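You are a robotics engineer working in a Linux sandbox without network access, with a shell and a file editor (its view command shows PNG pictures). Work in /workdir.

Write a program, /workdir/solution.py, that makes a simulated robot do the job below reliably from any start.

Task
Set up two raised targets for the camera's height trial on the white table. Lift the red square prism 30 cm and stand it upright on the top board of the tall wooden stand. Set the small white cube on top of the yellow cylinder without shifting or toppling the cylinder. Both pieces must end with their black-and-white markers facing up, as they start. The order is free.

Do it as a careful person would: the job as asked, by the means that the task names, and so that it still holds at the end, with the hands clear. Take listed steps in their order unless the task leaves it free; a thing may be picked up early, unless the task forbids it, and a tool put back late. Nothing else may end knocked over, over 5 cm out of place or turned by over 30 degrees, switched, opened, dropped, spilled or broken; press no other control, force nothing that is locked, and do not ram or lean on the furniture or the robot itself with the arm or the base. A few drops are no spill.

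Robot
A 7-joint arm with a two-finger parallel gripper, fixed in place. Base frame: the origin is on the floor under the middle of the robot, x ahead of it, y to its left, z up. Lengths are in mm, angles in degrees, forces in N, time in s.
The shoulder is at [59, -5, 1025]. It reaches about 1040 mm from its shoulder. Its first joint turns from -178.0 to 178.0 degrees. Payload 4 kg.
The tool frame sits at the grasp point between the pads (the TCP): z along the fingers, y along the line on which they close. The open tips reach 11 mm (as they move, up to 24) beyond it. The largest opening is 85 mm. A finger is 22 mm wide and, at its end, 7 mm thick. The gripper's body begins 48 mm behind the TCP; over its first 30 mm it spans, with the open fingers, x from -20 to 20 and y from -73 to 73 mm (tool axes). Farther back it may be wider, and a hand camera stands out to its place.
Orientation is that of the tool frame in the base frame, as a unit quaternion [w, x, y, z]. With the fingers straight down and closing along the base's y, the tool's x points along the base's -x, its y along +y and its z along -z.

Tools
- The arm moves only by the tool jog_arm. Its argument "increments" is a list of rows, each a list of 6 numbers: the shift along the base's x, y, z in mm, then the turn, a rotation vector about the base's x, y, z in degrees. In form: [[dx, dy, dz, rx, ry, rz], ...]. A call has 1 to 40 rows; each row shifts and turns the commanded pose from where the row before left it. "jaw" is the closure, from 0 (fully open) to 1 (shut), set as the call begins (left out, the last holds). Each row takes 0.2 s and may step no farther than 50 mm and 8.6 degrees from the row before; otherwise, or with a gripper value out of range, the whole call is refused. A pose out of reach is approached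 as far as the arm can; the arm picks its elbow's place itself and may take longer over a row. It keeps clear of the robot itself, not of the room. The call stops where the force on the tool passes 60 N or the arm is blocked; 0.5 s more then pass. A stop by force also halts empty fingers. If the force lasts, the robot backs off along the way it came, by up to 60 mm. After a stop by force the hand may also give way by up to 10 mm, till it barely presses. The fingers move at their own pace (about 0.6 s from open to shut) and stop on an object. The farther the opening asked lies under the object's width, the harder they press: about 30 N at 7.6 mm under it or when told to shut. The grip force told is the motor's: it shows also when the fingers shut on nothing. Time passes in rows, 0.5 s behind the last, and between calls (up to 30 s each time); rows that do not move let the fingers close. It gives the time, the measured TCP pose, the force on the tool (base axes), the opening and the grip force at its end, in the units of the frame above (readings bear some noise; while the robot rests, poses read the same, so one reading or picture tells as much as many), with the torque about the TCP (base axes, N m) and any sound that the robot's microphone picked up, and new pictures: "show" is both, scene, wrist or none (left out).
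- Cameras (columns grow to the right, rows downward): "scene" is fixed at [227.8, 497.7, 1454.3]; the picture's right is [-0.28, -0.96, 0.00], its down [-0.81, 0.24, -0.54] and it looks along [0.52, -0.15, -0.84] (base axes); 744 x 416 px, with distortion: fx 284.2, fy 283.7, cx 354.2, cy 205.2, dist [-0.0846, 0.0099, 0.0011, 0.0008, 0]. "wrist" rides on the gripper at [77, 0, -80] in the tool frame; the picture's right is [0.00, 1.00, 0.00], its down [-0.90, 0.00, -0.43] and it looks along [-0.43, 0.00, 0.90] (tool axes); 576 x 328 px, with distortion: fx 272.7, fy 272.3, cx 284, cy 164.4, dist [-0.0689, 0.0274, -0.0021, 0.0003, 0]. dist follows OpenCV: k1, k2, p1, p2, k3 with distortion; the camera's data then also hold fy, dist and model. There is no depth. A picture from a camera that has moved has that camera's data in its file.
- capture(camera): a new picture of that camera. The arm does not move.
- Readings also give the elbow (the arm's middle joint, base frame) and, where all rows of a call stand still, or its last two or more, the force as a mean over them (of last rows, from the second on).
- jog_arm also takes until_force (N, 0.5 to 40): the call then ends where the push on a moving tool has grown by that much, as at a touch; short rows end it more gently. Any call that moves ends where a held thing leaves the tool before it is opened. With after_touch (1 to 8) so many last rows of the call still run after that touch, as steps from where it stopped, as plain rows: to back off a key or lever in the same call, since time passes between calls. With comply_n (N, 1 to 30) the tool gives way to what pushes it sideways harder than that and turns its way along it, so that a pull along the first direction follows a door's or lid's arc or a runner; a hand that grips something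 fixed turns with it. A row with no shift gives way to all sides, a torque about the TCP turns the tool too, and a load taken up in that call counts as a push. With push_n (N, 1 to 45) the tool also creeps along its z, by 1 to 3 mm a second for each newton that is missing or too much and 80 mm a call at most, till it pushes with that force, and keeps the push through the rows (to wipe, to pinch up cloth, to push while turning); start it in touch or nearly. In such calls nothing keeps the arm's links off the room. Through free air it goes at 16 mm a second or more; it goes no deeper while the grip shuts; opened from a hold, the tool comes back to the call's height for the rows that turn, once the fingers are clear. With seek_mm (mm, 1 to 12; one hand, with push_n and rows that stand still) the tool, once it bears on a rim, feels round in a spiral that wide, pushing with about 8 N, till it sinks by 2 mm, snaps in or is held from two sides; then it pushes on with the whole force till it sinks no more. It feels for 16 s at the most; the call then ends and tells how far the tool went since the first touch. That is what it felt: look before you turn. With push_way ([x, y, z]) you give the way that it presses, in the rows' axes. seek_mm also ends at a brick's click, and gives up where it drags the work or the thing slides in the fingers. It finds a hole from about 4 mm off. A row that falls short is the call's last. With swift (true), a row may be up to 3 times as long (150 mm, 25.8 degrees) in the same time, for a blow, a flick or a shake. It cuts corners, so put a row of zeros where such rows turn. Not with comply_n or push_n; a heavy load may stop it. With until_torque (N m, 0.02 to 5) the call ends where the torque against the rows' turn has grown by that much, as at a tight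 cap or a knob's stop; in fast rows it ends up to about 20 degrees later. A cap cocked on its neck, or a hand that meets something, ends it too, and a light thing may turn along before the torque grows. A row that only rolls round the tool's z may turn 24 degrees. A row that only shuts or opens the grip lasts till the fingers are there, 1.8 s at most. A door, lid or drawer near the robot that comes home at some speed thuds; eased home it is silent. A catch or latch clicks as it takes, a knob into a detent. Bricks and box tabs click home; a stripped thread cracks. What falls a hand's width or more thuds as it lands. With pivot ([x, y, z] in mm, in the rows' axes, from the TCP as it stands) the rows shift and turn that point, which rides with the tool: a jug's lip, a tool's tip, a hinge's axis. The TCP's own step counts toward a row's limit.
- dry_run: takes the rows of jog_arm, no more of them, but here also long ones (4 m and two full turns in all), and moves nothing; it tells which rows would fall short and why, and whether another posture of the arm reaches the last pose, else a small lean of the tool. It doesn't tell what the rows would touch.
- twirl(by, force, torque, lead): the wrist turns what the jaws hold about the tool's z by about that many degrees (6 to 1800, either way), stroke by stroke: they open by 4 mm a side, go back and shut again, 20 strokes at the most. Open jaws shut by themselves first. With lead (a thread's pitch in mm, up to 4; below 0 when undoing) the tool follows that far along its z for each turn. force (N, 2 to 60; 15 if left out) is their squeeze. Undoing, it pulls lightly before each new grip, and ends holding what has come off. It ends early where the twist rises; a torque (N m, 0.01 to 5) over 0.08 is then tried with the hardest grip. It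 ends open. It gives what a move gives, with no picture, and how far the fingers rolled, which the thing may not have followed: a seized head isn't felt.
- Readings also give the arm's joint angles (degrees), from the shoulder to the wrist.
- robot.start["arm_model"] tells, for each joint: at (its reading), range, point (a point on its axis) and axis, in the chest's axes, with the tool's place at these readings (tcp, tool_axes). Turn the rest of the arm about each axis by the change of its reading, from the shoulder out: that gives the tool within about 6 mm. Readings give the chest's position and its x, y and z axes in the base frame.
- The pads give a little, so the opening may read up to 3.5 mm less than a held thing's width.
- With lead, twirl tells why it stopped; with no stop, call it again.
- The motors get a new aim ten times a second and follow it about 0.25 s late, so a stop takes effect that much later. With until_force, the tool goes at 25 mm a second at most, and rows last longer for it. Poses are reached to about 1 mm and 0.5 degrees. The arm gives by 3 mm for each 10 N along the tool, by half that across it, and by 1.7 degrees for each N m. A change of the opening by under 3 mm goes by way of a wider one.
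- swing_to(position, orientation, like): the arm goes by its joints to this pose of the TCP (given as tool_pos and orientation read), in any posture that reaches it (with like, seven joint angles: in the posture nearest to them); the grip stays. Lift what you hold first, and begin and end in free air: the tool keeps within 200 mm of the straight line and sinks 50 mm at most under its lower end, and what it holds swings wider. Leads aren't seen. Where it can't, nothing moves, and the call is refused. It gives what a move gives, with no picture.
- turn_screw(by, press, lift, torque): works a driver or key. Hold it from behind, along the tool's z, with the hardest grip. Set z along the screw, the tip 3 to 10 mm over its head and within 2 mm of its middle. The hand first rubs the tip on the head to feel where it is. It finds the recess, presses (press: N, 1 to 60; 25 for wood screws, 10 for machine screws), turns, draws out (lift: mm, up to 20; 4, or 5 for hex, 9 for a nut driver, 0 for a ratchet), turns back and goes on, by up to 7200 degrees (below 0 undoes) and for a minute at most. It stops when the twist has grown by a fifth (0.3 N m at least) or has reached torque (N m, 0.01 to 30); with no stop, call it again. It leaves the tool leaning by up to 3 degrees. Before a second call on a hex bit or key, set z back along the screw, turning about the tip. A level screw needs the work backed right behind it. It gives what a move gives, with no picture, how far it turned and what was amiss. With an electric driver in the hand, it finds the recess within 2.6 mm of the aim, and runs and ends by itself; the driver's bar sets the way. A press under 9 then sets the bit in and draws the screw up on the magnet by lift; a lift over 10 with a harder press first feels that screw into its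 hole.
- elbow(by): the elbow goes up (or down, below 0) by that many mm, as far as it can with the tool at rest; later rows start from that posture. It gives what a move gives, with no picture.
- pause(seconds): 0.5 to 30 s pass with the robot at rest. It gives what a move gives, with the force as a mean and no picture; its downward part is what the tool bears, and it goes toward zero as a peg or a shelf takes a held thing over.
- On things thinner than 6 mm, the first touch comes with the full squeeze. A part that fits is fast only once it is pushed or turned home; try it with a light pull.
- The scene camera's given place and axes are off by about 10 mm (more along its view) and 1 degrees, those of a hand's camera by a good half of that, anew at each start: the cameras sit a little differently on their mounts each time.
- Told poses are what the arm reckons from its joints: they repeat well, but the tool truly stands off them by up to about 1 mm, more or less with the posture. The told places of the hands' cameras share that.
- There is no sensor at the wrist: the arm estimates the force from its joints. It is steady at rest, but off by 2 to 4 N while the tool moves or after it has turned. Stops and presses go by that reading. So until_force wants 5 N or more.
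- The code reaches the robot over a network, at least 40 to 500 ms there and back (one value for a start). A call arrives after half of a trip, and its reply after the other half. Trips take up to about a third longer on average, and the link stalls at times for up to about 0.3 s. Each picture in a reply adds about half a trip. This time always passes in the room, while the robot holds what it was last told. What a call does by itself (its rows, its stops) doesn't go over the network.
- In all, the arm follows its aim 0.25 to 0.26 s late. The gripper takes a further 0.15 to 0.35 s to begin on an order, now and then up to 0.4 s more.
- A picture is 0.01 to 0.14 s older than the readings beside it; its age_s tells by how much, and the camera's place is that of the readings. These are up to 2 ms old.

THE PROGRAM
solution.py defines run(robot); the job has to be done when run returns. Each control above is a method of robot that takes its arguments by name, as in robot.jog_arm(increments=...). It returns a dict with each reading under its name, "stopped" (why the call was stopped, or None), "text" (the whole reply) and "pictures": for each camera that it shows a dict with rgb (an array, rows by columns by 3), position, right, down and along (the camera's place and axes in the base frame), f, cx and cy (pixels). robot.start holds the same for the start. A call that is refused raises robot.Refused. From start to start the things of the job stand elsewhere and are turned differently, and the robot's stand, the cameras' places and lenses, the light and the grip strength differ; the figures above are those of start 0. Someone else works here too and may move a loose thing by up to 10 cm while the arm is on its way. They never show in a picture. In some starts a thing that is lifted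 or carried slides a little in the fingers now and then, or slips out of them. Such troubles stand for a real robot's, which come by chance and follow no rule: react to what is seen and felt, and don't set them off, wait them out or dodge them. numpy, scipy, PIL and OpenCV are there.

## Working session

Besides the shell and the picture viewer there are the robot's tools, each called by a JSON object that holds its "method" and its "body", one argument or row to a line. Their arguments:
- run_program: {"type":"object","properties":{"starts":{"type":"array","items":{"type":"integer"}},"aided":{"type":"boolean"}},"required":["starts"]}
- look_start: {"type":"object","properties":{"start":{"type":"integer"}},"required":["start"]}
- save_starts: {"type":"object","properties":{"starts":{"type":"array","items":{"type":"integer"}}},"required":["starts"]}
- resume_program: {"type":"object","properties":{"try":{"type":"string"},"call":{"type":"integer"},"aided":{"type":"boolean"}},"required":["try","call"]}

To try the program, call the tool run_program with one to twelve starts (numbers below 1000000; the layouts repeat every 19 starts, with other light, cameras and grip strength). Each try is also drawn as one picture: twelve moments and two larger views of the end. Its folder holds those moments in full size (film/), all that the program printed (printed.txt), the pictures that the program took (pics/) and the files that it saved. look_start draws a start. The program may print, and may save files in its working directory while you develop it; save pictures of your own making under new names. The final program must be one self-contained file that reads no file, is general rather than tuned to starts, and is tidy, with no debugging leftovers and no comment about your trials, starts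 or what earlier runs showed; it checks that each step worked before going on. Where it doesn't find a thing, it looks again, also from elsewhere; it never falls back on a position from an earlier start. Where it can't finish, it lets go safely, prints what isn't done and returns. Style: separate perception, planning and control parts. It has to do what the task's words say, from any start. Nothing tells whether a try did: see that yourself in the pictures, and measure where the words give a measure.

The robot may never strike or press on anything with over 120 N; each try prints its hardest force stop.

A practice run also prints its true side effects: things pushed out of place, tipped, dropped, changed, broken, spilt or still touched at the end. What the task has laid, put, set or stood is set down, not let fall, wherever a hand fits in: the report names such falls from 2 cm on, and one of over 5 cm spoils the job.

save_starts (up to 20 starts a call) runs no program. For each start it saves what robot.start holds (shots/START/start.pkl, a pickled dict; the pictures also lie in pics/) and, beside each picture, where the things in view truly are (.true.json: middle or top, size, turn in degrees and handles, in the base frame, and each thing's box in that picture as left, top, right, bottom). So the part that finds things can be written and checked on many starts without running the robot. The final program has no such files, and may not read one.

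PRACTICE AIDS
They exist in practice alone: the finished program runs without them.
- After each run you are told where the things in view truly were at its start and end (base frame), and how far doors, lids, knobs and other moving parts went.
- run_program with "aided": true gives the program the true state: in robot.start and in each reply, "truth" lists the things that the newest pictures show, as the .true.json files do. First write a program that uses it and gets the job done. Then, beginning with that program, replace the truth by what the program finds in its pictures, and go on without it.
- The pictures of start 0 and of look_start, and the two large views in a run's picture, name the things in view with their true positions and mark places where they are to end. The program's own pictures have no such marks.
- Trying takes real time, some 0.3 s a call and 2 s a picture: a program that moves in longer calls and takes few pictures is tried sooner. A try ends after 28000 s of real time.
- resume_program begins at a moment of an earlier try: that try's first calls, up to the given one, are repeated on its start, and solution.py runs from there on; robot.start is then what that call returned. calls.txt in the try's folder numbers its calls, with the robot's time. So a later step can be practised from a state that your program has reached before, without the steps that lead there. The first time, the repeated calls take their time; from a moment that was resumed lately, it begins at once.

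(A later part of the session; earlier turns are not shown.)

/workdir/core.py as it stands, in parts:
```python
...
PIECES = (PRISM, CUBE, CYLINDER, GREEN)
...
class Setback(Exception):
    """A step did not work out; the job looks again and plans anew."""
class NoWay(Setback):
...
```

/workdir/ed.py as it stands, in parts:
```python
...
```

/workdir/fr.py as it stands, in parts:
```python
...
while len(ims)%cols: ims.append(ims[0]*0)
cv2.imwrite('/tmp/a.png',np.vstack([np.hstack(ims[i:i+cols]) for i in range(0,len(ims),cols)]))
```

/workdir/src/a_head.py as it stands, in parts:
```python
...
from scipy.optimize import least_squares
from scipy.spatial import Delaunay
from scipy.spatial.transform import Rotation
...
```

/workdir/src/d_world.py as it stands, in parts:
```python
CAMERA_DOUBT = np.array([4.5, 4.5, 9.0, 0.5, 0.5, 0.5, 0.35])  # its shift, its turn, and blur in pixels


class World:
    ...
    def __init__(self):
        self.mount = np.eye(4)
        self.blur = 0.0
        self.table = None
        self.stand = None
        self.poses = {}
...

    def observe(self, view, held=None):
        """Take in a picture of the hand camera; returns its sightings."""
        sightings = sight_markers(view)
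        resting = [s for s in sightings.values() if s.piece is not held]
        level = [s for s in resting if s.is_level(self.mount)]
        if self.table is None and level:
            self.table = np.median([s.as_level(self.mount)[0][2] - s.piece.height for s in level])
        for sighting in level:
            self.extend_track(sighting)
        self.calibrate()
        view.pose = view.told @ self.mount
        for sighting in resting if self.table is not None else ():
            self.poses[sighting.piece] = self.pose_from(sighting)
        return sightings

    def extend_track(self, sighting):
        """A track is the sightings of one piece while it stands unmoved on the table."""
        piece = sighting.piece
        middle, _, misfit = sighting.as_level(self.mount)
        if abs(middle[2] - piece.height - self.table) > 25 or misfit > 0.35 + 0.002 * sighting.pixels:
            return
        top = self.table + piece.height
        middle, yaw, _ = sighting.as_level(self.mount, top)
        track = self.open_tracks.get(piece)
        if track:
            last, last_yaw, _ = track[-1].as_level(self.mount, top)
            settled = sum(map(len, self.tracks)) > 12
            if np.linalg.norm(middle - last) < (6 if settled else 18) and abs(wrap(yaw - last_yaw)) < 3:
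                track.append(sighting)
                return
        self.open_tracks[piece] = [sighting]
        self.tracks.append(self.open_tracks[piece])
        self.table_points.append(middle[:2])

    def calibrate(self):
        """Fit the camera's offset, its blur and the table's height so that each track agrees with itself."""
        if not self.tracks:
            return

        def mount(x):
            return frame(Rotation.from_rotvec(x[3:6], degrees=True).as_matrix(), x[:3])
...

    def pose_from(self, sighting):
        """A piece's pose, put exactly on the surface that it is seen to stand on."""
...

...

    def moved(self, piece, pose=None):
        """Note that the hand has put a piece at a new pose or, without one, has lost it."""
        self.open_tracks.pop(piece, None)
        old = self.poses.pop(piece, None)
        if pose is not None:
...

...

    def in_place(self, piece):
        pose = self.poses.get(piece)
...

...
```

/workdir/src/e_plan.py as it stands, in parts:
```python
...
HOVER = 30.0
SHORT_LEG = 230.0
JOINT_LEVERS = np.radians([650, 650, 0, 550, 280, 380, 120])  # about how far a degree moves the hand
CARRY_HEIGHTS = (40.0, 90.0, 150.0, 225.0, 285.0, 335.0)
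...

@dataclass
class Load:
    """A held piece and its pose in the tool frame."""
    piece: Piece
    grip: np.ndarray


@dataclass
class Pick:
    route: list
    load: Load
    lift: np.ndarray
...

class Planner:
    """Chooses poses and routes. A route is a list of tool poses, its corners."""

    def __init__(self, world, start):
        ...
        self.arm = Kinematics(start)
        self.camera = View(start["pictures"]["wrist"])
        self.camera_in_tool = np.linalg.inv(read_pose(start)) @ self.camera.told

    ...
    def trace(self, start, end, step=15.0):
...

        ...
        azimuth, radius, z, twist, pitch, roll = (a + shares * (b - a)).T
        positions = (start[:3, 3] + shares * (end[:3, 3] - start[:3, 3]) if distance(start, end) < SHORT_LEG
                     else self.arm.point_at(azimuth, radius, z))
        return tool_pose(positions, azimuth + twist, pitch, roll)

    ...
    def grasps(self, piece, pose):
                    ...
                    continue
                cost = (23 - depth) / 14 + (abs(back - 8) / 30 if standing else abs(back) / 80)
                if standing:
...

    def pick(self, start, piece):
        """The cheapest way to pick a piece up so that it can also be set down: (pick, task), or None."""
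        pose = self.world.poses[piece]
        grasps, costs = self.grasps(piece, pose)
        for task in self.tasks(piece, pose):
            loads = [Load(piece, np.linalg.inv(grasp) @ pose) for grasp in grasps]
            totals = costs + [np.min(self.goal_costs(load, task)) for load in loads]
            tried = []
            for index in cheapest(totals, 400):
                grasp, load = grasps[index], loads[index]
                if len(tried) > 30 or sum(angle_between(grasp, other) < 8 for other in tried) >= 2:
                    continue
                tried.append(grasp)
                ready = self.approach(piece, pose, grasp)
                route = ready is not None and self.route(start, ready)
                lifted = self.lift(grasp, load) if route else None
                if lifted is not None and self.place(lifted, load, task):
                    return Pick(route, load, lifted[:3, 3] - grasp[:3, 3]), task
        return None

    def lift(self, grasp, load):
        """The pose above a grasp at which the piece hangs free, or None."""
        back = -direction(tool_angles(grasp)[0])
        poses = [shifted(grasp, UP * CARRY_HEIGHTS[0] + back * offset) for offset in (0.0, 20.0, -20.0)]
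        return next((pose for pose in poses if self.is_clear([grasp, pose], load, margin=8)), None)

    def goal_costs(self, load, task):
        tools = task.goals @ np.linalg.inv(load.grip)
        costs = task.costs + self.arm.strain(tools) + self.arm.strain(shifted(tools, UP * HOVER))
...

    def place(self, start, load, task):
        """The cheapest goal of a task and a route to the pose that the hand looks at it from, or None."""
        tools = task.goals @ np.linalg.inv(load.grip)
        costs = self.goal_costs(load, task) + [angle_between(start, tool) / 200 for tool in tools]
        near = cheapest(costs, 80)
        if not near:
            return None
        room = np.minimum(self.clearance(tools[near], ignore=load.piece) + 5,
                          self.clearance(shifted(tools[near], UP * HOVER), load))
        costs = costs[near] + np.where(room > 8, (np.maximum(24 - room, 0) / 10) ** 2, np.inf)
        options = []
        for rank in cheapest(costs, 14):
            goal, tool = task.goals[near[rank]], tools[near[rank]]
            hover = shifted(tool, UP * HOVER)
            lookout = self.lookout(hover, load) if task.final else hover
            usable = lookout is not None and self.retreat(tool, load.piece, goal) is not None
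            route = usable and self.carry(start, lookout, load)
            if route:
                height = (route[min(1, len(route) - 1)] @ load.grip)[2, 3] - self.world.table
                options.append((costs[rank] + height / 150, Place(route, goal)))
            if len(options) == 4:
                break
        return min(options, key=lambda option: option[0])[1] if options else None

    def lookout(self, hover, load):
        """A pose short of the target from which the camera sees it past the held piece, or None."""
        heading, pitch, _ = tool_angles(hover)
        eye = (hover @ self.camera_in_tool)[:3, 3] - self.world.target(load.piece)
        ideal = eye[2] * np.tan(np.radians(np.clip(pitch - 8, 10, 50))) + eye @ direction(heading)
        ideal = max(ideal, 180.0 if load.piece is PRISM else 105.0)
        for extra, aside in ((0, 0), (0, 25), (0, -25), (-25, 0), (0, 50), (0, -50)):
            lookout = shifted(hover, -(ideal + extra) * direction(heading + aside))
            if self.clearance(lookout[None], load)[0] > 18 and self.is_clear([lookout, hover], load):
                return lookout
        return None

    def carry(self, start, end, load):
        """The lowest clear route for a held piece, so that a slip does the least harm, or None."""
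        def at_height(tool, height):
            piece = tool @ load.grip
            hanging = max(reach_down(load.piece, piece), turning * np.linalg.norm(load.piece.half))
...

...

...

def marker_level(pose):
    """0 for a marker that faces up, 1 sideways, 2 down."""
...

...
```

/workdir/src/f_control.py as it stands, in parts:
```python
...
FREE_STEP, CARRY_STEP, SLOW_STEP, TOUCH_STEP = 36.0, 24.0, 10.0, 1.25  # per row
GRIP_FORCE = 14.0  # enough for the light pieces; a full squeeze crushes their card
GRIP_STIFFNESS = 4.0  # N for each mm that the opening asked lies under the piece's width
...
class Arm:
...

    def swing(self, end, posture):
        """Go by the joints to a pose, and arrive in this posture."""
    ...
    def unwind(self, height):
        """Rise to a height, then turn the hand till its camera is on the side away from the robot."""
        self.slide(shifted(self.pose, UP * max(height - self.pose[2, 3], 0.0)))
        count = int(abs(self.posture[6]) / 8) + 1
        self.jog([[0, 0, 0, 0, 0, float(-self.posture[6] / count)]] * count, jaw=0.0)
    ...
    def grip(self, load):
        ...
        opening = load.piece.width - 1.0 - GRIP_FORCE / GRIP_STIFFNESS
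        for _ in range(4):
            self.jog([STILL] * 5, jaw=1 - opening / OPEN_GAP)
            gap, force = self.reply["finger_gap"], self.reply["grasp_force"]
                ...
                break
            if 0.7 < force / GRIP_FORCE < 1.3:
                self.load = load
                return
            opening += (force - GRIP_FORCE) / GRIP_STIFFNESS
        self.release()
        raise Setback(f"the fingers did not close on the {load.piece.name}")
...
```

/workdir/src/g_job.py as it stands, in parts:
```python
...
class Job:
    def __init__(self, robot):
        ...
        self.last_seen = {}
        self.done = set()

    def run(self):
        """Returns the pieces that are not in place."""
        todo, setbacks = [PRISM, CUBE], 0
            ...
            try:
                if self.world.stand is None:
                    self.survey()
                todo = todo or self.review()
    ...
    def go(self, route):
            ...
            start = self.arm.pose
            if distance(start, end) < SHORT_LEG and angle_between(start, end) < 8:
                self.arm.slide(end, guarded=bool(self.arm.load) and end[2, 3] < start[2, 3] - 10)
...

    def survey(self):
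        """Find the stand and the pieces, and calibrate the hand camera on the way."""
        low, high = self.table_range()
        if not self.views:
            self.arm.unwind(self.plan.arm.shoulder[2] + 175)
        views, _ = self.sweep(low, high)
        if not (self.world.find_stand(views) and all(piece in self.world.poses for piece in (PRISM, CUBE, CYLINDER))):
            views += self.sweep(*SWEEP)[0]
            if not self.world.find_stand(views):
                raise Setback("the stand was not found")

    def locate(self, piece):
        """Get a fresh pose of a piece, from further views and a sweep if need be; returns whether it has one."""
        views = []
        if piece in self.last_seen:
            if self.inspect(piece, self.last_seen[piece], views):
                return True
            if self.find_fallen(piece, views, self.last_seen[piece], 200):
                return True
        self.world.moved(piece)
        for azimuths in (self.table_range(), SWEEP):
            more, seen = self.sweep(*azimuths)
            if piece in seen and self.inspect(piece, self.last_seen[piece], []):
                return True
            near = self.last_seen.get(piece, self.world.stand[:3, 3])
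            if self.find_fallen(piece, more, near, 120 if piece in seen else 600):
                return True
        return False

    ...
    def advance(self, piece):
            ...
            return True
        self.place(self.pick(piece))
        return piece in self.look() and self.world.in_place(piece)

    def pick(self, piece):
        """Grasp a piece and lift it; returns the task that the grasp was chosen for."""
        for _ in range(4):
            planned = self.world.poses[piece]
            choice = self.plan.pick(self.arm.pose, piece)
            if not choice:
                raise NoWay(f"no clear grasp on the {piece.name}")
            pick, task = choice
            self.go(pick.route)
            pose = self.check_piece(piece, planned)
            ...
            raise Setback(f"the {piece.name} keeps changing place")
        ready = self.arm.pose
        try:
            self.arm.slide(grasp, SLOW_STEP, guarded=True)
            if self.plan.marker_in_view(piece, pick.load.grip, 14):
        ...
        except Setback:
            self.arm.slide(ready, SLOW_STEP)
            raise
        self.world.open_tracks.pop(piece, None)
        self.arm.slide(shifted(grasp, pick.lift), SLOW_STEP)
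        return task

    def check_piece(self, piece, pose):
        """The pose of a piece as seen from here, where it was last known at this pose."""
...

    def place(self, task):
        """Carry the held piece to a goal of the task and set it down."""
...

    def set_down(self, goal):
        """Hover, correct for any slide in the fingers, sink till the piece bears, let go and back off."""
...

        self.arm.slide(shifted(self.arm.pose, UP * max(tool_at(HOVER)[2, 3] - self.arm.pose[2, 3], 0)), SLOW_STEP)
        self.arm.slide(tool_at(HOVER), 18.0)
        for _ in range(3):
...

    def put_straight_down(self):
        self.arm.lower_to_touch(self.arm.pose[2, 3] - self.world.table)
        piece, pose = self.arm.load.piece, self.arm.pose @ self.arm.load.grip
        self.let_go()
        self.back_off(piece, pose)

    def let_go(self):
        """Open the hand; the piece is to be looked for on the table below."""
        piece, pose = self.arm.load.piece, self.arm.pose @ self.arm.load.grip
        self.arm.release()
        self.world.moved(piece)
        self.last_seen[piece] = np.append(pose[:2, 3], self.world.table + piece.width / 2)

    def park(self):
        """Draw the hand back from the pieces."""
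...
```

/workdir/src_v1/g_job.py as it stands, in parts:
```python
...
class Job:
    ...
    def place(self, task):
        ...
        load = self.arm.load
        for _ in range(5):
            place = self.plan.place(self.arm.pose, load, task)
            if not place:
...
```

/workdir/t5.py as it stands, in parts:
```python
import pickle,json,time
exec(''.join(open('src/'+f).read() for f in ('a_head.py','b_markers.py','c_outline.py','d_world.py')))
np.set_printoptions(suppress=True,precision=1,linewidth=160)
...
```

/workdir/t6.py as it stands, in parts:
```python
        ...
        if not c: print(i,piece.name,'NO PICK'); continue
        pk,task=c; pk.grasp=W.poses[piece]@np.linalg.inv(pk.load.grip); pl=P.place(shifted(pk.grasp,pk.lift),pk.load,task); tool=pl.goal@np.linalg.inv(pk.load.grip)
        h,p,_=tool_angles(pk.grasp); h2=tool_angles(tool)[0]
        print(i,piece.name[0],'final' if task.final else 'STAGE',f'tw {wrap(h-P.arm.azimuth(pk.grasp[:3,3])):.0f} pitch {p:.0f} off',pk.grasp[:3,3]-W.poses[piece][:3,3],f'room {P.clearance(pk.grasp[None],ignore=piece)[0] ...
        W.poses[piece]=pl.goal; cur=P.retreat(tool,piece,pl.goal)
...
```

```bash
cd /workdir && cp -r src src_v2 && python3 - <<'E'
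from ed import *
# ---------- world: gating by cost, freeze
between('d_world.py','    def observe(self','    def pose_from','''    def observe(self, view, held=None):
        """Take in a picture of the hand camera; returns its sightings."""
        sightings = sight_markers(view)
        resting = [s for s in sightings.values() if s.piece is not held]
        level = [s for s in resting if s.is_level(self.mount)]
        if self.table is None and level:
            self.table = np.median([s.as_level(self.mount)[0][2] - s.piece.height for s in level])
        for sighting in level:
            self.extend_track(sighting)
        view.pose = view.told @ self.mount
        for sighting in resting if self.table is not None else ():
            self.poses[sighting.piece] = self.pose_from(sighting)
        return sightings

    def extend_track(self, sighting):
        """A track is the sightings of one piece while it stands unmoved on the table."""
        piece, top = sighting.piece, self.table + sighting.piece.height
        middle, yaw, misfit = sighting.as_level(self.mount)
        if abs(middle[2] - top) > 25 or misfit > 0.35 + 0.002 * sighting.pixels:
            return
        self.table_points.append(sighting.as_level(self.mount, top)[0][:2])
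        if sum(map(len, self.tracks)) >= ENOUGH_SIGHTINGS:
            return
        track = self.open_tracks.get(piece)
        if track and abs(wrap(yaw - track[-1].as_level(self.mount)[1])) < 3:
            track.append(sighting)
            if self.calibrate(unless_worse_by=10.0):
                return
            track.pop()
        self.open_tracks[piece] = [sighting]
        self.tracks.append(self.open_tracks[piece])
        self.calibrate()

    def calibrate(self, unless_worse_by=np.inf):
        """Fit the camera's offset, its blur and the table's height so that each track agrees with itself."""
        def mount(x):
            return frame(Rotation.from_rotvec(x[3:6], degrees=True).as_matrix(), x[:3])

        def misfit(x):
            offset, errors = mount(x), [x[:7] / CAMERA_DOUBT]
            for track in self.tracks:
                top = x[7] + track[0].piece.height
                span = np.array([s.told[2, 3] - top for s in track])
                middles = np.array([s.as_level(offset, top)[0][:2] for s in track])
                noise = 0.4 + 0.001 * span[:, None]
                errors.append(((middles - np.average(middles, 0, noise[:, 0] ** -2)) / noise).ravel())
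                per_pixel = span / [s.pixels for s in track]
                heights = np.array([s.as_level(offset)[0][2] for s in track]) + x[6] * per_pixel
                errors.append((heights - top) / (0.5 + 0.15 * per_pixel))
            return np.concatenate(errors)

        spin = Rotation.from_matrix(self.mount[:3, :3]).as_rotvec(degrees=True)
        fit = least_squares(misfit, [*self.mount[:3, 3], *spin, self.blur, self.table], loss="soft_l1",
                            f_scale=1.5, x_scale=[*CAMERA_DOUBT, 8], ftol=1e-4, max_nfev=15)
        if fit.cost > self.misfit + unless_worse_by:
            return False
        self.mount, self.blur, self.table, self.misfit = mount(fit.x), fit.x[6], fit.x[7], fit.cost
        return True

''')
sub('d_world.py','''blur in pixels
''','''blur in pixels
ENOUGH_SIGHTINGS = 24
''')
sub('d_world.py','''        self.blur = 0.0
''','''        self.blur = 0.0
        self.misfit = 0.0
''')
sub('d_world.py','''        self.open_tracks.pop(piece, None)
        old = self.poses.pop(piece, None)''','''        old = self.poses.pop(piece, None)''')
sub('d_world.py','''    def moved(self, piece, pose=None):''','''    def touched(self, piece):
        self.open_tracks.pop(piece, None)

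    def moved(self, piece, pose=None):''')
sub('d_world.py','''    def in_place(self, piece):''','''    def surface_under(self, point):
        """The height of the stand's top, the cylinder's top or the table, whichever is under a point."""
        solids = [(shifted(self.stand, UP * STAND_BOARD[0]), np.array(STAND_BOARD[1]), False)]
        solids += [(self.poses[CYLINDER], CYLINDER.half, True)] if CYLINDER in self.poses else []
        for pose, half, is_round in solids:
            top = pose[2, 3] + half[2]
            if point[2] > top and distance_to((pose, half, is_round), np.append(point[:2], pose[2, 3])) < 0:
                return top
        return self.table

    def fall_hazard(self, points, piece):
        """How likely a piece that fell at these points is to hit a loose thing or to leave the table."""
        sides = ConvexHull(self.table_points, qhull_options="QJ").equations
        hazard = (np.maximum((points[:, :2] @ sides[:, :2].T + sides[:, 2]).max(1) + 70, 0) / 100) ** 2
        for other, pose in self.poses.items():
            if other is not piece:
                hazard += (np.maximum(270 - np.linalg.norm(points[:, :2] - pose[:2, 3], axis=1), 0) / 100) ** 2
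        return hazard

    def in_place(self, piece):''')
sub('a_head.py','from scipy.spatial import Delaunay','from scipy.spatial import ConvexHull, Delaunay')

# ---------- planner
between('e_plan.py','@dataclass\nclass Pick','@dataclass\nclass Task','''@dataclass
class Place:
    route: list
    goal: np.ndarray
    cost: float


''')
sub('e_plan.py','''class Planner:
''','''@dataclass
class Pick:
    route: list
    load: Load
    lift: np.ndarray
    task: Task
    place: Place


class Planner:
''')
between('e_plan.py','    def pick(self, start, piece):','    def lift(self','''    def pick(self, start, piece):
        """The cheapest way to pick a piece up so that it can also be set down, or None."""
        pose = self.world.poses[piece]
        grasps, costs = self.grasps(piece, pose)
        loads = [Load(piece, np.linalg.inv(grasp) @ pose) for grasp in grasps]
        for task in self.tasks(piece, pose):
            totals = costs + [np.min(self.goal_costs(load, task)) for load in loads]
            tried, options = [], []
            for index in cheapest(totals, 600):
                grasp, load = grasps[index], loads[index]
                if len(options) == 3 or len(tried) == 40 or any(totals[index] > cost for cost, _, _ in options):
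                    break
                if (sum(angle_between(grasp, other) < 8 for other in tried) >= 2
                        or any(angle_between(grasp, other) < 12 for _, other, _ in options)):
                    continue
                tried.append(grasp)
                ready = self.approach(piece, pose, grasp)
                route = ready is not None and self.route(start, ready)
                lifted = self.lift(grasp, load) if route else None
                place = lifted is not None and self.place(lifted, load, task)
                if place:
                    pick = Pick(route, load, lifted[:3, 3] - grasp[:3, 3], task, place)
                    options.append((costs[index] + place.cost, grasp, pick))
            if options:
                return min(options, key=lambda option: option[0])[2]
        return None

''')
between('e_plan.py','    def place(self, start, load, task):','    def carry(self','''    def place(self, start, load, task):
        """The cheapest goal of a task and a route to the pose that the hand looks at it from, or None."""
        tools = task.goals @ np.linalg.inv(load.grip)
        costs = self.goal_costs(load, task) + [angle_between(start, tool) / 150 for tool in tools]
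        near = cheapest(costs, 80)
        if not near:
            return None
        room = np.minimum(self.clearance(tools[near], ignore=load.piece) + 5,
                          self.clearance(shifted(tools[near], UP * HOVER), load))
        costs = costs[near] + np.where(room > 8, (np.maximum(24 - room, 0) / 10) ** 2, np.inf)
        ends = []
        for rank in cheapest(costs, 14):
            hover = shifted(tools[near[rank]], UP * HOVER)
            for cost, end in self.lookouts(start, hover, load) if task.final else [(0.0, hover)]:
                ends.append((costs[rank] + cost, near[rank], hover, end))
        options = []
        for cost, index, hover, end in sorted(ends, key=lambda entry: entry[0])[:24]:
            if len(options) == 3 or any(cost > option.cost for option in options):
                break
            goal = task.goals[index]
            usable = self.is_clear([end, hover], load) and self.retreat(tools[index], load.piece, goal) is not None
            route = usable and self.carry(start, end, load)
            if route:
                height = (route[min(1, len(route) - 1)] @ load.grip)[2, 3] - (start @ load.grip)[2, 3]
                options.append(Place(route, goal, cost + height / 150 + (len(route) > 4) * 0.5))
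        return min(options, key=lambda option: option.cost) if options else None

    def lookouts(self, start, hover, load):
        """The best (cost, pose) pairs beside the target from which the camera sees it past the held piece."""
        spans = (165, 190) if load.piece is PRISM else (95, 110, 130)
        aside, span, rise = np.array(list(itertools.product(range(-105, 106, 15), spans, (0, 30, 60)))).T
        tools = shifted(hover, np.outer(rise, UP) - span[:, None] * direction(tool_angles(hover)[0] + aside))
        costs = (self.arm.strain(tools) + self.world.fall_hazard((tools @ load.grip)[:, :3, 3], load.piece)
                 + (np.linalg.norm(tools[:, :3, 3] - start[:3, 3], axis=1) + span + 2 * rise) / 250)
        rim = self.world.target(load.piece) + direction(np.arange(0, 360, 45)) * (55 if load.piece is PRISM else 38)
        best = cheapest(np.where(self.sees_past(load, apply(np.linalg.inv(tools), rim)), costs, np.inf), 10)
        roomy = self.clearance(tools[best], load) > 18 if best else []
        return [(costs[index], tools[index]) for index in itertools.compress(best, roomy)][:3]

    def sees_past(self, load, groups):
        """For each group of points in the tool frame, whether all show beside the load and the fingers."""
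        self.camera.pose = self.camera_in_tool @ self.world.mount
        eye = self.camera.pose[:3, 3]
        rays = eye + unit(groups - eye)[..., None, :] * np.arange(60, 170, 12)[:, None]
        fingers = np.array([0.0, 0.0, -25.0]), np.array([14.0, load.piece.width / 2 + 24, 45.0])
        free = np.minimum(distance_to((load.grip, load.piece.half, False), rays),
                          distance_to((frame(position=fingers[0]), fingers[1], False), rays)) > 3
        return (free.all(-1) & self.camera.shows(groups, 10)).all(-1)

''')
sub('e_plan.py','else abs(back) / 80)','else abs(back) / 35)')
sub('e_plan.py','''(start[:3, 3] + shares * (end[:3, 3] - start[:3, 3]) if distance(start, end) < SHORT_LEG
''','''(start[:3, 3] + shares * (end[:3, 3] - start[:3, 3]) if is_short(start, end)
''')
sub('e_plan.py','''def marker_level(pose):''','''def is_short(start, end):
    """Whether a leg is so short, seen from above, that it needn't bend round the robot."""
    return np.linalg.norm(end[:2, 3] - start[:2, 3]) < 230


def marker_level(pose):''')
sub('e_plan.py','SHORT_LEG = 230.0\n','')
sub('g_job.py','distance(start, end) < SHORT_LEG and','is_short(start, end) and')
E
sed -i 's/pk,task=c; pk.grasp=W.poses\[piece\]@np.linalg.inv(pk.load.grip); pl=P.place(shifted(pk.grasp,pk.lift),pk.load,task)/pk=c; task=pk.task; pk.grasp=W.poses[piece]@np.linalg.inv(pk.load.grip); pl=pk.place/' t6.py
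./build.sh && cat > t12.py <<'E'
from t6 import *
tiles=[]
for i in map(int,sys.argv[1:]):
    s,W,P=setup(i); cur=P.survey_poses([50])[0]
    v=View(s['pictures']['scene']); K=2.6
    xs,ys=np.meshgrid(np.arange(1000,-100,-K),np.arange(1000,-200,-K),indexing='ij')
    im=sample(v.rgb,v.project(np.stack([xs,ys,xs*0+800],-1)))[...,::-1].copy()
    px=lambda p:(int((1000-p[1])/K),int((1000-p[0])/K))
    h=ConvexHull(W.table_points); cv2.polylines(im,[np.array([px(W.table_points[k]) for k in h.vertices])],True,(255,0,0),1)
    for p,q in W.poses.items(): cv2.circle(im,px(q[:2,3]),int(p.width/2/K),(0,0,0),1)
    cv2.polylines(im,[np.array([px(q) for q in apply(W.stand,np.column_stack([SQUARE*75,np.zeros(4)]))])],True,(0,0,0),1)
    for piece,col in ((PRISM,(0,0,255)),(CUBE,(0,160,0))):
        t0=time.time(); r=P.view_route(cur,W.poses[piece][:3,3]); cur=r[-1]; pk=P.pick(cur,piece)
        if not pk: print(i,piece.name,'NO PICK'); continue
        g=W.poses[piece]@np.linalg.inv(pk.load.grip); pl=pk.place; tool=pl.goal@np.linalg.inv(pk.load.grip)
        path=[q@pk.load.grip for q in pl.route]+[pl.goal]
        cv2.polylines(im,[np.array([px(q[:2,3]) for q in path])],False,col,2); cv2.circle(im,px(path[-2][:2,3]),5,col,-1)
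        for t in (g,tool): cv2.line(im,px(t[:2,3]),px(t[:3,3]-120*t[:3,2]),(255,0,255),1)
        h,p,_=tool_angles(g); print(i,piece.name[0],'final' if pk.task.final else 'STAGE',f'tw {wrap(h-P.arm.azimuth(g[:3,3])):.0f} pitch {p:.0f} tw2 {wrap(tool_angles(tool)[0]-P.arm.azimuth(tool[:3,3])):.0f} cost {pl.cost:.1f}',np.array([x[2,3]-800-piece.height/2 for x in path]),f'{time.time()-t0:.1f}s')
        W.poses[piece]=pl.goal; cur=P.retreat(tool,piece,pl.goal)
    cv2.circle(im,px([0,0]),8,(0,0,0),-1); cv2.putText(im,str(i),(5,25),0,0.8,(0,255,0),2); tiles.append(im)
while len(tiles)%4: tiles.append(tiles[0]*0)
cv2.imwrite('/tmp/a.png',np.vstack([np.hstack(tiles[k:k+4]) for k in range(0,len(tiles),4)]))
E
python3 t12.py 0 1 2 3 4 5 6 7 8 9 10 11
```

```text
1696 core.py
0 r final tw -24 pitch 40 tw2 19 cost 2.7 [ 40.  90.  90. 330. 300.] 1.6s
0 w final tw -37 pitch 40 tw2 -27 cost 3.5 [ 40.  40.  40. 222. 192.] 0.9s
1 red prism NO PICK
1 w final tw 44 pitch 40 tw2 36 cost 4.5 [ 40.  40. 222. 192.] 1.0s
2 r final tw 22 pitch 25 tw2 28 cost 2.5 [ 40.  40. 330. 300.] 1.4s
2 w final tw 92 pitch 40 tw2 55 cost 4.5 [ 40.  90.  90. 222. 192.] 1.6s
3 r final tw 96 pitch 40 tw2 28 cost 2.5 [ 40.  40. 330. 300.] 2.2s
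3 w final tw 49 pitch 35 tw2 40 cost 3.8 [ 40.  40. 222. 192.] 2.1s
4 r final tw 33 pitch 40 tw2 21 cost 3.3 [ 40.  40. 330. 300.] 1.8s
4 w final tw 27 pitch 35 tw2 24 cost 4.3 [ 40. 150. 150. 222. 192.] 1.2s
5 r final tw -59 pitch 40 tw2 -45 cost 2.6 [ 40.  40. 330. 300.] 1.6s
5 w final tw -8 pitch 20 tw2 23 cost 3.6 [ 40.  40. 222. 192.] 2.8s
6 r final tw -96 pitch 40 tw2 -43 cost 2.2 [ 40.  40. 330. 300.] 1.8s
6 w final tw -67 pitch 40 tw2 -26 cost 4.2 [ 40.  40. 222. 192.] 1.4s
7 r final tw 86 pitch 40 tw2 44 cost 2.3 [ 40.  40. 330. 300.] 1.9s
7 w final tw -75 pitch 20 tw2 -57 cost 3.5 [ 40.  40. 222. 192.] 1.6s
8 r final tw -37 pitch 40 tw2 -4 cost 2.4 [ 40.  40. 330. 300.] 2.2s
8 w final tw -8 pitch 30 tw2 21 cost 3.8 [ 40.  40. 222. 192.] 0.7s
9 r final tw -73 pitch 40 tw2 -42 cost 2.3 [ 40.  40. 330. 300.] 1.4s
9 w final tw -83 pitch 40 tw2 -42 cost 3.9 [ 40.  40. 222. 192.] 1.6s
10 r final tw 45 pitch 40 tw2 27 cost 3.1 [ 40.  40. 330. 300.] 5.6s
10 w final tw 27 pitch 30 tw2 4 cost 4.5 [ 40.  40. 222. 192.] 1.0s
11 r final tw 87 pitch 40 tw2 48 cost 2.2 [ 40.  40. 330. 300.] 1.4s
11 w final tw 95 pitch 40 tw2 56 cost 4.0 [ 40.  40. 222. 192.] 0.8s
```

View /tmp/a.png

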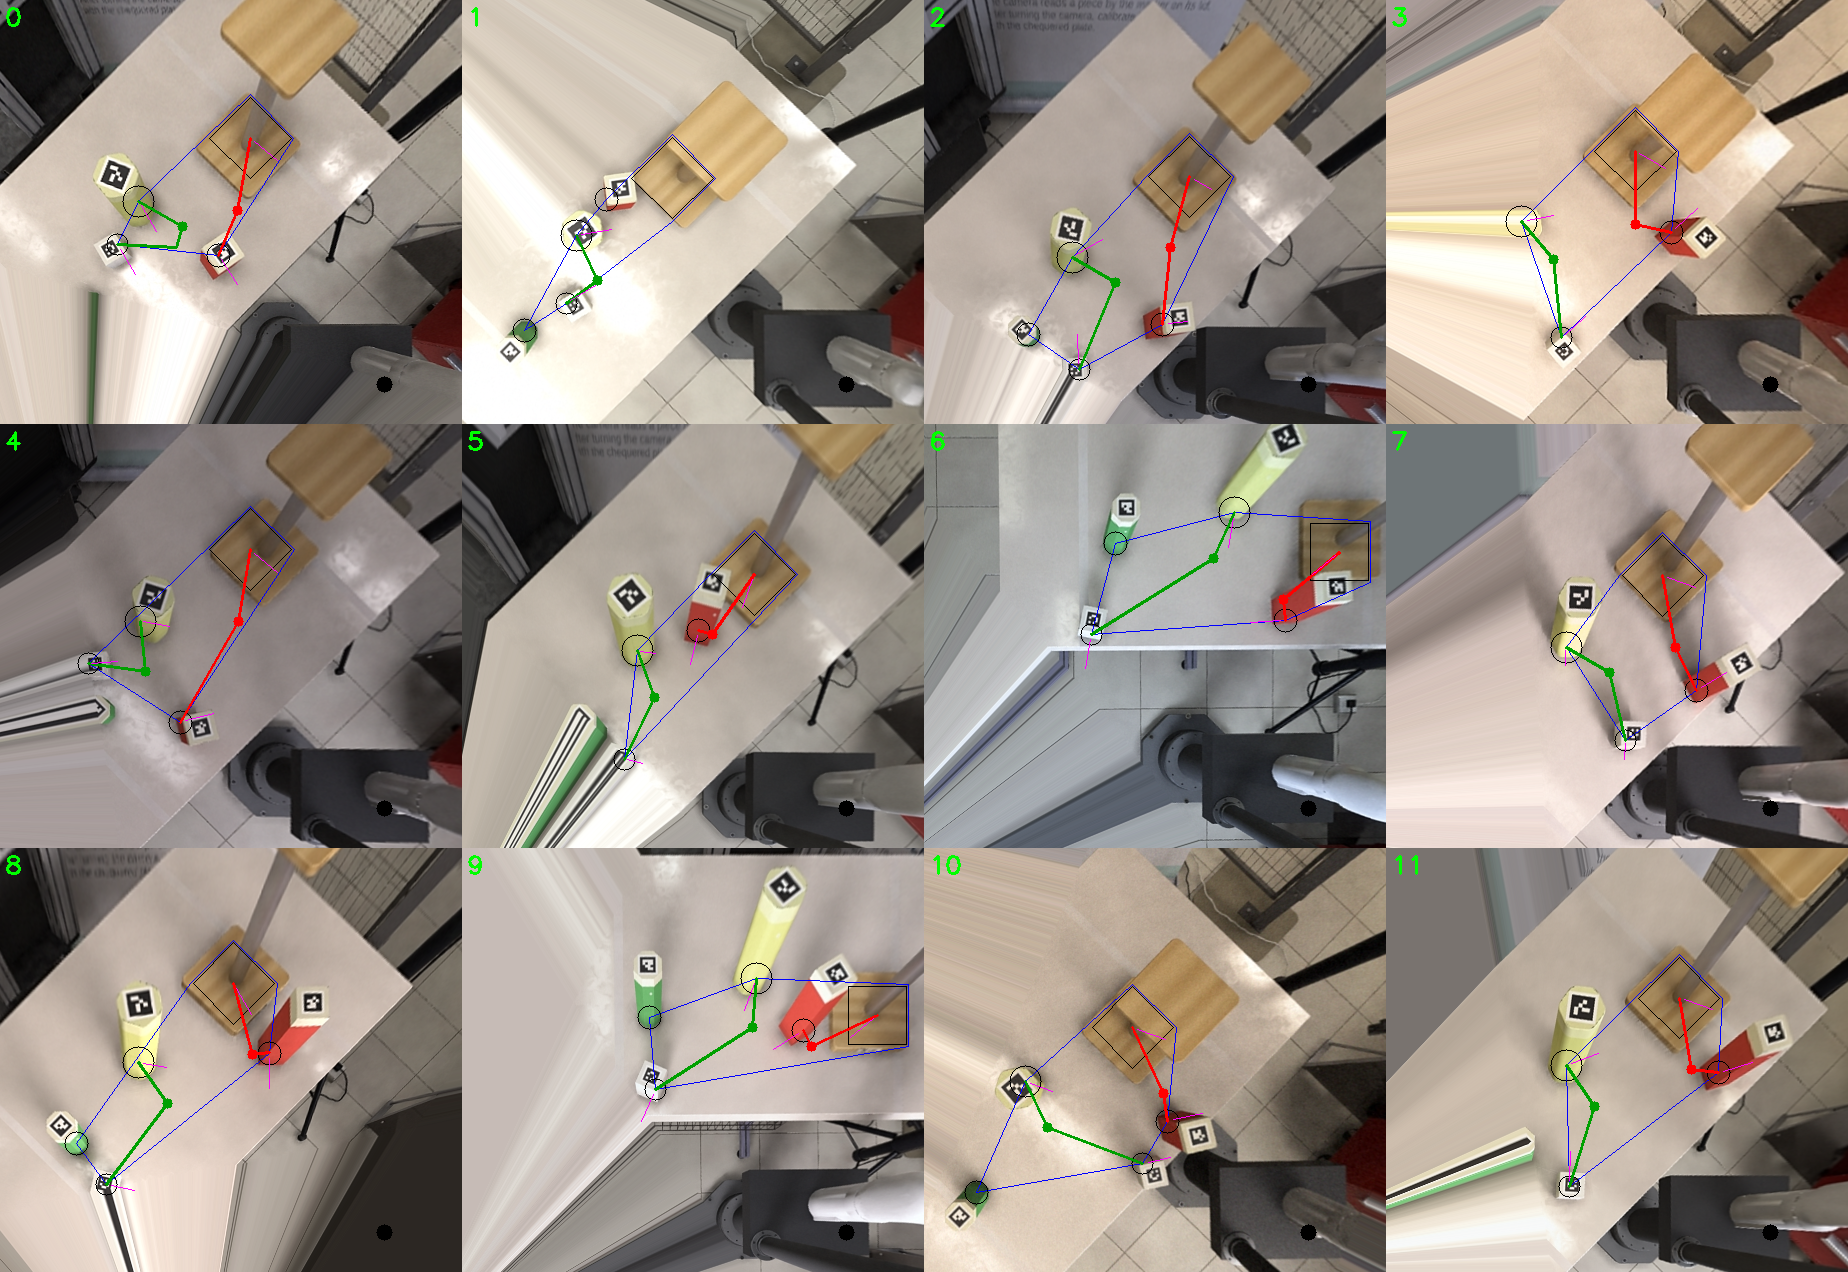

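```bash
cd /workdir && cat > t10.py <<'E'
from t6 import *
s,W,P=setup(int(sys.argv[1])); piece=PRISM if sys.argv[2]=='r' else CUBE; pose=W.poses[piece]
cur=P.view_route(P.survey_poses([50])[0],pose[:3,3])[-1]
G,C=P.grasps(piece,pose); print(len(G),'grasps',pose[:3,3],W.stand[:3,3],W.poses[CYLINDER][:3,3]); task=P.final_task(piece)
for i in np.argsort(C)[:25]:
    g=G[i]; load=Load(piece,np.linalg.inv(g)@pose); h,p,_=tool_angles(g)
    rd=P.approach(piece,pose,g); lf=P.lift(g,load); pl=lf is not None and P.place(lf,load,task)
    w=P.arm.elbow_and_wrist(g[None])[1][0]
    print('%.1f'%C[i],'tw %.0f p %.0f'%(wrap(h-P.arm.azimuth(g[:3,3])),p),g[:3,3]-pose[:3,3],'room %.0f span %.3f'%(P.clearance(g[None],ignore=piece)[0],np.linalg.norm(w-P.arm.shoulder)/(P.arm.upper_arm+P.arm.forearm)),'goal %.1f'%P.goal_costs(load,task).min(),'ready',rd is not None,'route',rd is not None and bool(P.route(cur,rd)),'lift',lf is not None,'place',bool(pl))
E
python3 t10.py 1 r; python3 ev.py 010_start1 0 60 | cut -c1-120
```

```text
9 grasps [481. 624. 880.] [ 537.  453. 1100.] [388. 702. 896.]
4.9 tw -48 p 20 [ 8.  1. 61.] room 15 span 0.981 goal inf ready False route False lift True place False
5.1 tw -48 p 20 [ 8.  1. 65.] room 16 span 0.983 goal inf ready False route False lift False place False
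5.2 tw -48 p 25 [ 8.  1. 65.] room 11 span 0.960 goal inf ready True route True lift True place False
5.6 tw 42 p 15 [ 1. -8. 61.] room 3 span 0.983 goal inf ready False route False lift True place False
5.7 tw 42 p 15 [ 1. -8. 65.] room 4 span 0.984 goal inf ready False route False lift False place False
5.9 tw -48 p 20 [ 0.  0. 61.] room 8 span 0.975 goal inf ready False route False lift False place False
6.1 tw -48 p 20 [ 0.  0. 65.] room 9 span 0.977 goal inf ready False route False lift False place False
6.8 tw -48 p 25 [ 0.  0. 65.] room 4 span 0.954 goal inf ready True route True lift True place False
7.9 tw 42 p 20 [-1.  8. 65.] room 3 span 0.973 goal inf ready False route False lift True place False
2 2.4 run/survey [ 373.8 -5.7 1200. ] [180. -0. 0.] 85.2 0.0 [-0.7, 0.0, -1.1]
3 6.6 run/survey [ 373.9 -5.4 1199.9] [-36. 0. -0.] 85.2 0.1 [2.6, -2.0, 1.4]
32 56.1 advance/pick [488.1 624.6 946.6] [ 7. 25. 0.] 85.2 0.0 [0.3, -0.4, -0.3]
33 58.3 advance/pick [488.3 624.3 947.3] [ 7. 25. 0.] 62.4 11.7 [0.4, -1.1, 0.0]
34 59.7 advance/pick [488.9 624.5 985.3] [ 7. 25. -0.] 62.4 12.3 [0.7, 1.0, -2.7]
 TRUTH R [482. 623. 918.] -173.0 1
36 62.1 place/go [398.4 525.8 979. ] [11. 25. -0.] 62.4 12.2 [-0.9, -0.4, -2.5]
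 TRUTH R [392. 524. 912.] -169.0 1
37 63.1 place/go [393.5 551.6 972. ] [14. 25. 0.] 62.4 12.3 [-0.2, 0.9, -2.2]
 TRUTH R [386. 550. 904.] -166.0 0
38 64.0 place/set_down [393.5 551.5 972.4] [14. 25. 0.] 62.4 12.1 [-0.3, 1.1, -1.6]
39 64.8 place/set_down [393.8 551.5 972.4] [15. 25. -0.] 62.4 12.1 [-0.7, 0.6, -2.0]
41 65.9 place/set_down [394. 551.5 973. ] [15. 25. 0.] 62.4 12.5 [0.5, 0.4, -0.6]
42 71.4 place/set_down [393.9 552. 947.4] [15. 25. 0.] 62.4 12.6 [1.8, -1.7, 1.4] stopped in row 24: FORCE
 TRUTH R [387. 550. 880.] -166.0 0
44 73.5 set_down/bears [394. 552. 947.3] [15. 25. 0.] 62.4 12.7 [-0.4, 0.1, 0.6] stopped in row 6: FORCEe
45 74.7 place/set_down [394. 552. 947.3] [15. 25. 0.] 85.2 0.0 [-0.4, -0.2, 0.0]
46 76.7 set_down/back_off [ 359.9 543. 1022.1] [15. 25. 0.] 85.2 0.0 [-1.6, 1.0, -0.5]
59 99.1 advance/pick [373.5 545.8 938.5] [14. 40. -0.] 85.2 0.0 [-0.4, 0.5, -0.1]
```

```bash
cd /workdir && cat >> t10.py <<'E'
task=P.table_task(piece,0,pose); print(len(task.goals),np.unique(task.goals[:,:3,3].round(),axis=0),np.unique(task.costs.round(1)))
for i in np.argsort(C)[:25]:
    g=G[i]; load=Load(piece,np.linalg.inv(g)@pose); lf=P.lift(g,load)
    if P.approach(piece,pose,g) is None or lf is None: continue
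    t0=time.time(); pl=P.place(lf,load,task); print(i,'goal',P.goal_costs(load,task).min(),'room at lift',P.clearance(lf[None],load),pl and (pl.cost,pl.goal[:3,3],np.array(pl.route)[:,:3,3]),time.time()-t0)
E
python3 t10.py 1 r | tail -16
```

```text
6.8 tw -48 p 25 [ 0.  0. 65.] room 4 span 0.954 goal inf ready True route True lift True place False
7.9 tw 42 p 20 [-1.  8. 65.] room 3 span 0.973 goal inf ready False route False lift True place False
192 [[301. 628. 880.]
 [341. 588. 880.]
 [381. 548. 880.]
 [381. 588. 880.]
 [421. 468. 880.]
 [421. 508. 880.]
 [421. 548. 880.]
 [421. 588. 880.]] [6. 6. 6. 7. 7. 7. 7.]
8 goal 5.649998496201572 room at lift [27.] (np.float64(5.757363221386023), array([381., 548., 880.]), array([[489., 625., 985.],
       [395., 525., 979.],
       [388., 552., 975.]])) 0.38747453689575195
7 goal 5.649998496201572 room at lift [22.] (np.float64(6.094400258423061), array([381., 548., 880.]), array([[ 481.,  624.,  985.],
       [ 381.,  548., 1045.],
       [ 381.,  548.,  975.]])) 0.5549662113189697
```

```bash
cd /workdir && cat > slides.py <<'E'
import pickle,sys,numpy as np
from core import *
for d in sys.argv[1:]:
    L=pickle.load(open(d+'/log.pkl','rb')); T={}; cur=None; out=[]
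    for n,(name,k,r) in enumerate(L):
        if 'finger_gap' not in r: continue
        tr={t['name']:t for t in r.get('truth',[])}
        held=r['grasp_force']>4 and r['finger_gap']<70
        if held:
            nm='red square prism' if r['finger_gap']>61 else 'white marker cube'
            if cur is None: cur=[nm[0],n,r['clock'],None,[],0.,np.array(r['tool_pos'])]
            cur[5]+=np.linalg.norm(cur[6]-r['tool_pos']); cur[6]=np.array(r['tool_pos'])
            if nm in tr:
                g=(np.linalg.inv(read_pose(r))@[*tr[nm]['centre'],1])[:3]
                if cur[3] is not None and np.linalg.norm(g-cur[3])>3.5: cur[4].append(round(np.linalg.norm(g-cur[3])))
                cur[3]=g
        elif cur:
            out.append(f"{cur[0]}{cur[1]}:{r['clock']-cur[2]:.0f}s{cur[4] or ''}{'' if k.get('jaw')==0 else 'DROP'}"); cur=None
    print(d[5:],' '.join(out))
E
python3 slides.py runs/007* runs/010*
```

```text
007_start0 r33:27s w69:17s
007_start2 r42:9sDROP r61:7s[18]DROP r114:3sDROP w171:26s[6, 6] r229:6sDROP r273:5sDROP r316:3sDROP r357:28s r400:28s
007_start4 r35:26s w70:22s
010_start1 r33:16s r61:26s w96:20s
010_start2 r33:9sDROP r58:25s[4] w101:29sDROP w134:22s
010_start3 r121:2s r136:2s r151:2s r166:1s r181:2s r293:36s[4, 29, 16, 85, 55, 185, 91, 16, 20, 29, 20, 19] r329:31s
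010_start5 r31:11sDROP r83:50s[6, 4] r132:15sDROP r189:22s[7] r244:24s[64, 4, 14, 14, 10]DROP r300:27s[40, 5, 10] r366:32s[5, 7] r409:32s[9] w455:7sDROP w489:16sDROP w511:26s
010_start6 r34:23s w73:18s
010_start7 r33:24s w83:33s w121:20s
010_start8 r29:28s w60:29s
010_start9 r37:15s[4]DROP r89:63s[11, 4] r142:12s[55]DROP r166:7sDROP r188:31s[14] w223:12s[39]DROP w244:21s[5]
```

```bash
cd /workdir && python3 - <<'E'
from ed import *
between('e_plan.py','''                tried.append(grasp)
                ready =''','''                lifted = self.lift''','''                ready = self.approach(piece, pose, grasp)
                if ready is None:
                    continue
                tried.append(grasp)
                route = self.route(start, ready)
''')
sub('e_plan.py','for index in cheapest(totals, 600):','for index in cheapest(totals, 300):')
sub('d_world.py','.max(1) + 70, 0) / 100) ** 2','.max(1) + 100, 0) / 100) ** 2')
sub('d_world.py','np.maximum(270 -','np.maximum(260 -')
sub('f_control.py','GRIP_FORCE = 14.0  # enough for the light pieces; a full squeeze crushes their card','GRIP_FORCE = 17.0  # firm for the light pieces; a full squeeze would crush their card')
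sub('f_control.py','''        for _ in range(4):
            self.jog([STILL] * 5''','''        for _ in range(5):
            self.jog([STILL] * 5''')
sub('f_control.py','''            if 0.7 < force / GRIP_FORCE < 1.3:
                self.load = load
                return
            opening += (force - GRIP_FORCE) / GRIP_STIFFNESS
''','''            if abs(force - GRIP_FORCE) < 3:
                self.load = load
                return
            opening += (force - GRIP_FORCE) / np.clip(force / max(gap - opening, 1.0), 2.0, GRIP_STIFFNESS)
''')
sub('g_job.py','''        self.done = set()

    def run''','''        self.done = set()
        self.surveyed = False

    def run''')
sub('g_job.py','''                if self.world.stand is None:
                    self.survey()''','''                if not self.surveyed:
                    self.survey()''')
between('g_job.py','    def survey(self):','    def locate','''    def survey(self):
        """Find the stand and the pieces, and calibrate the hand camera on the way."""
        low, high = self.table_range()
        first = self.world.stand is None
        if not self.views:
            self.arm.unwind(self.plan.arm.shoulder[2] + 175)
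        views, seen = self.sweep(low, high)
        if not (self.world.find_stand(views) and seen >= set(PIECES if first else [CYLINDER])):
            views += self.sweep(*SWEEP)[0]
            if not self.world.find_stand(views):
                raise Setback("the stand was not found")
        if first:
            self.calibrate()
            self.world.find_stand(views, self.world.target(PRISM))
        self.surveyed = True

    def calibrate(self):
        """See one marker from opposite slants, which shows where the camera sits along its view."""
        for piece in sorted(self.world.poses, key=PIECES.index):
            for pitch in (58.0, 0.0):
                top = self.world.poses[piece][:3, 3] + UP * piece.height / 2
                if piece not in (self.look_at(top, pitch=pitch, span=250.0) or ()):
                    break
            else:
                if len(self.world.open_tracks.get(piece, ())) >= 2:
                    return

''')
sub('g_job.py','''        self.place(self.pick(piece))
''','''        pick = self.pick(piece)
        self.place(pick.task, pick.place)
''')
sub('g_job.py','returns the task that the grasp was chosen for."""','returns the plan that it went by."""')
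sub('g_job.py','''            choice = self.plan.pick(self.arm.pose, piece)
            if not choice:
                raise NoWay(f"no clear grasp on the {piece.name}")
            pick, task = choice
''','''            pick = self.plan.pick(self.arm.pose, piece)
            if not pick:
                raise NoWay(f"no clear grasp on the {piece.name}")
''')
sub('g_job.py','''        ready = self.arm.pose
        try:
            self.arm.slide(grasp, SLOW_STEP, guarded=True)''','''        ready = self.arm.pose
        try:
            self.arm.slide(grasp, SLOW_STEP, guarded=True)''')
sub('g_job.py','''            self.arm.slide(ready, SLOW_STEP)
            raise
        self.world.open_tracks.pop(piece, None)
        self.arm.slide(shifted(grasp, pick.lift), SLOW_STEP)
        return task
''','''            self.arm.slide(ready, SLOW_STEP)
            raise
        finally:
            self.world.touched(piece)
        self.arm.slide(shifted(grasp, pick.lift), SLOW_STEP)
        return pick
''')
between('g_job.py','    def place(self, task):','    def set_down','''    def place(self, task, place=None):
        """Carry the held piece to a goal of the task, as planned before if that still holds, and set it down."""
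        load, planned = self.arm.load, self.arm.load.grip
        self.check_grip()
        for _ in range(4):
            unchanged = place and distance(load.grip, planned) < 6 and angle_between(load.grip, planned) < 6
            if not (unchanged and self.plan.is_clear([self.arm.pose, *place.route[1:]], load, margin=14)):
                place, planned = self.plan.place(self.arm.pose, load, task), load.grip
            if not place:
                raise Setback(f"no clear way to set the {load.piece.name} down")
            self.go(place.route)
            if not task.final:
                return self.set_down(place.goal)
            aimed = self.world.target(load.piece)
            self.find_target(load.piece)
            drift = self.world.target(load.piece) - aimed
            if np.linalg.norm(drift) < 20 and distance(load.grip, planned) < 25:
                return self.set_down(shifted(place.goal, drift))
            task, place = self.plan.final_task(load.piece), None
        raise Setback(f"the place for the {load.piece.name} keeps moving")

    def find_target(self, piece):
        """Look for the held piece's target past the piece, from higher up if need be."""
        for rise in (0.0, 70.0):
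            route = without_repeats([self.arm.pose, shifted(self.arm.pose, UP * rise)])
            if self.plan.is_clear(route, self.arm.load):
                self.go(route)
                sightings = self.check_grip()
                if piece is PRISM and self.world.find_stand(self.views[-1:], self.world.target(piece)):
                    return
                if piece is CUBE and CYLINDER in sightings and tilt(self.world.poses[CYLINDER]) < 1:
                    return
        self.surveyed = False
        raise Setback(f"the place for the {piece.name} is not where it was")

''')
sub('g_job.py','''        self.arm.slide(shifted(self.arm.pose, UP * max(tool_at(HOVER)[2, 3] - self.arm.pose[2, 3], 0)), SLOW_STEP)
''','''        self.arm.rise_to(tool_at(HOVER)[2, 3])
''')
sub('f_control.py','''    def swing(self''','''    def rise_to(self, height):
        if height > self.pose[2, 3] + 3:
            self.slide(shifted(self.pose, UP * (height - self.pose[2, 3])))

    def swing(self''')
sub('f_control.py','''        self.slide(shifted(self.pose, UP * max(height - self.pose[2, 3], 0.0)))
''','''        self.rise_to(height)
''')
between('g_job.py','    def put_straight_down','    def park','''    def put_straight_down(self):
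        self.arm.lower_to_touch(self.arm.pose[2, 3] - self.world.table)

    def let_go(self):
        """Open the hand and draw back; till it is seen, the piece is taken to be on the surface below."""
        piece, pose = self.arm.load.piece, self.arm.pose @ self.arm.load.grip
        self.arm.release()
        pose[2, 3] = self.world.surface_under(pose[:3, 3]) + reach_down(piece, pose)
        self.world.moved(piece)
        self.world.poses[piece], self.last_seen[piece] = pose, pose[:3, 3]
        if self.plan.clearance(self.arm.pose[None])[0] < 25:
            self.back_off(piece, pose)

''')
E
sed -n '/def recover/,/def put_aside/p;/def locate/,/# ---- moving/p' src/g_job.py | head -80
```

```text
    def locate(self, piece):
        """Get a fresh pose of a piece, from further views and a sweep if need be; returns whether it has one."""
        views = []
        if piece in self.last_seen:
            if self.inspect(piece, self.last_seen[piece], views):
                return True
            if self.find_fallen(piece, views, self.last_seen[piece], 200):
                return True
        self.world.moved(piece)
        for azimuths in (self.table_range(), SWEEP):
            more, seen = self.sweep(*azimuths)
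            if piece in seen and self.inspect(piece, self.last_seen[piece], []):
                return True
            near = self.last_seen.get(piece, self.world.stand[:3, 3])
            if self.find_fallen(piece, more, near, 120 if piece in seen else 600):
                return True
        return False

    def inspect(self, piece, point, views):
        """Look at a place from up to three sides; returns whether the piece stands there, marker up."""
        for twist, pitch in ((0, 42), (50, 45), (-50, 45)):
            sightings = self.look_at(point, twist=twist, pitch=pitch, span=350.0 if twist else 330.0)
            if sightings is None:
                continue
            views.append(self.views[-1])
            if piece in sightings:
                point = self.world.poses[piece][:3, 3]
                if tilt(self.world.poses[piece]) < (1 if twist == 0 else 25) and sightings[piece].pixels > 17:
                    return True
        return False

    def find_fallen(self, piece, views, near, radius):
        """Find a fallen piece in these views, then fix its pose with views aimed at it."""
        if piece is CYLINDER or not views:
            return False
        if piece in self.world.poses and marker_level(self.world.poses[piece]) == 1:
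            near = self.world.poses[piece][:3, 3]
        if not self.world.find_fallen(piece, views, near, radius):
            return False
        point = self.last_seen[piece] = self.world.poses[piece][:3, 3]
        closer = []
        for twist, pitch in ((-45, 30), (0, 20), (45, 30)):
            if self.look_at(point, twist=twist, pitch=pitch, span=290.0) is not None:
                closer.append(self.views[-1])
        return self.world.find_fallen(piece, views[-3:] + closer, point, 30)

    # ---- moving one piece
    def recover(self, setback):
        """Get the hand empty and open, with anything held set down on the table."""
        for way_out in (self.put_aside, self.put_aside, self.put_straight_down):
            if self.arm.load and not isinstance(setback, Dropped):
                try:
                    way_out()
                except Setback as another:
                    print(f"Setback: {another}.")
                    setback = another
        if self.arm.load:
            self.let_go()

    def put_aside(self):
```

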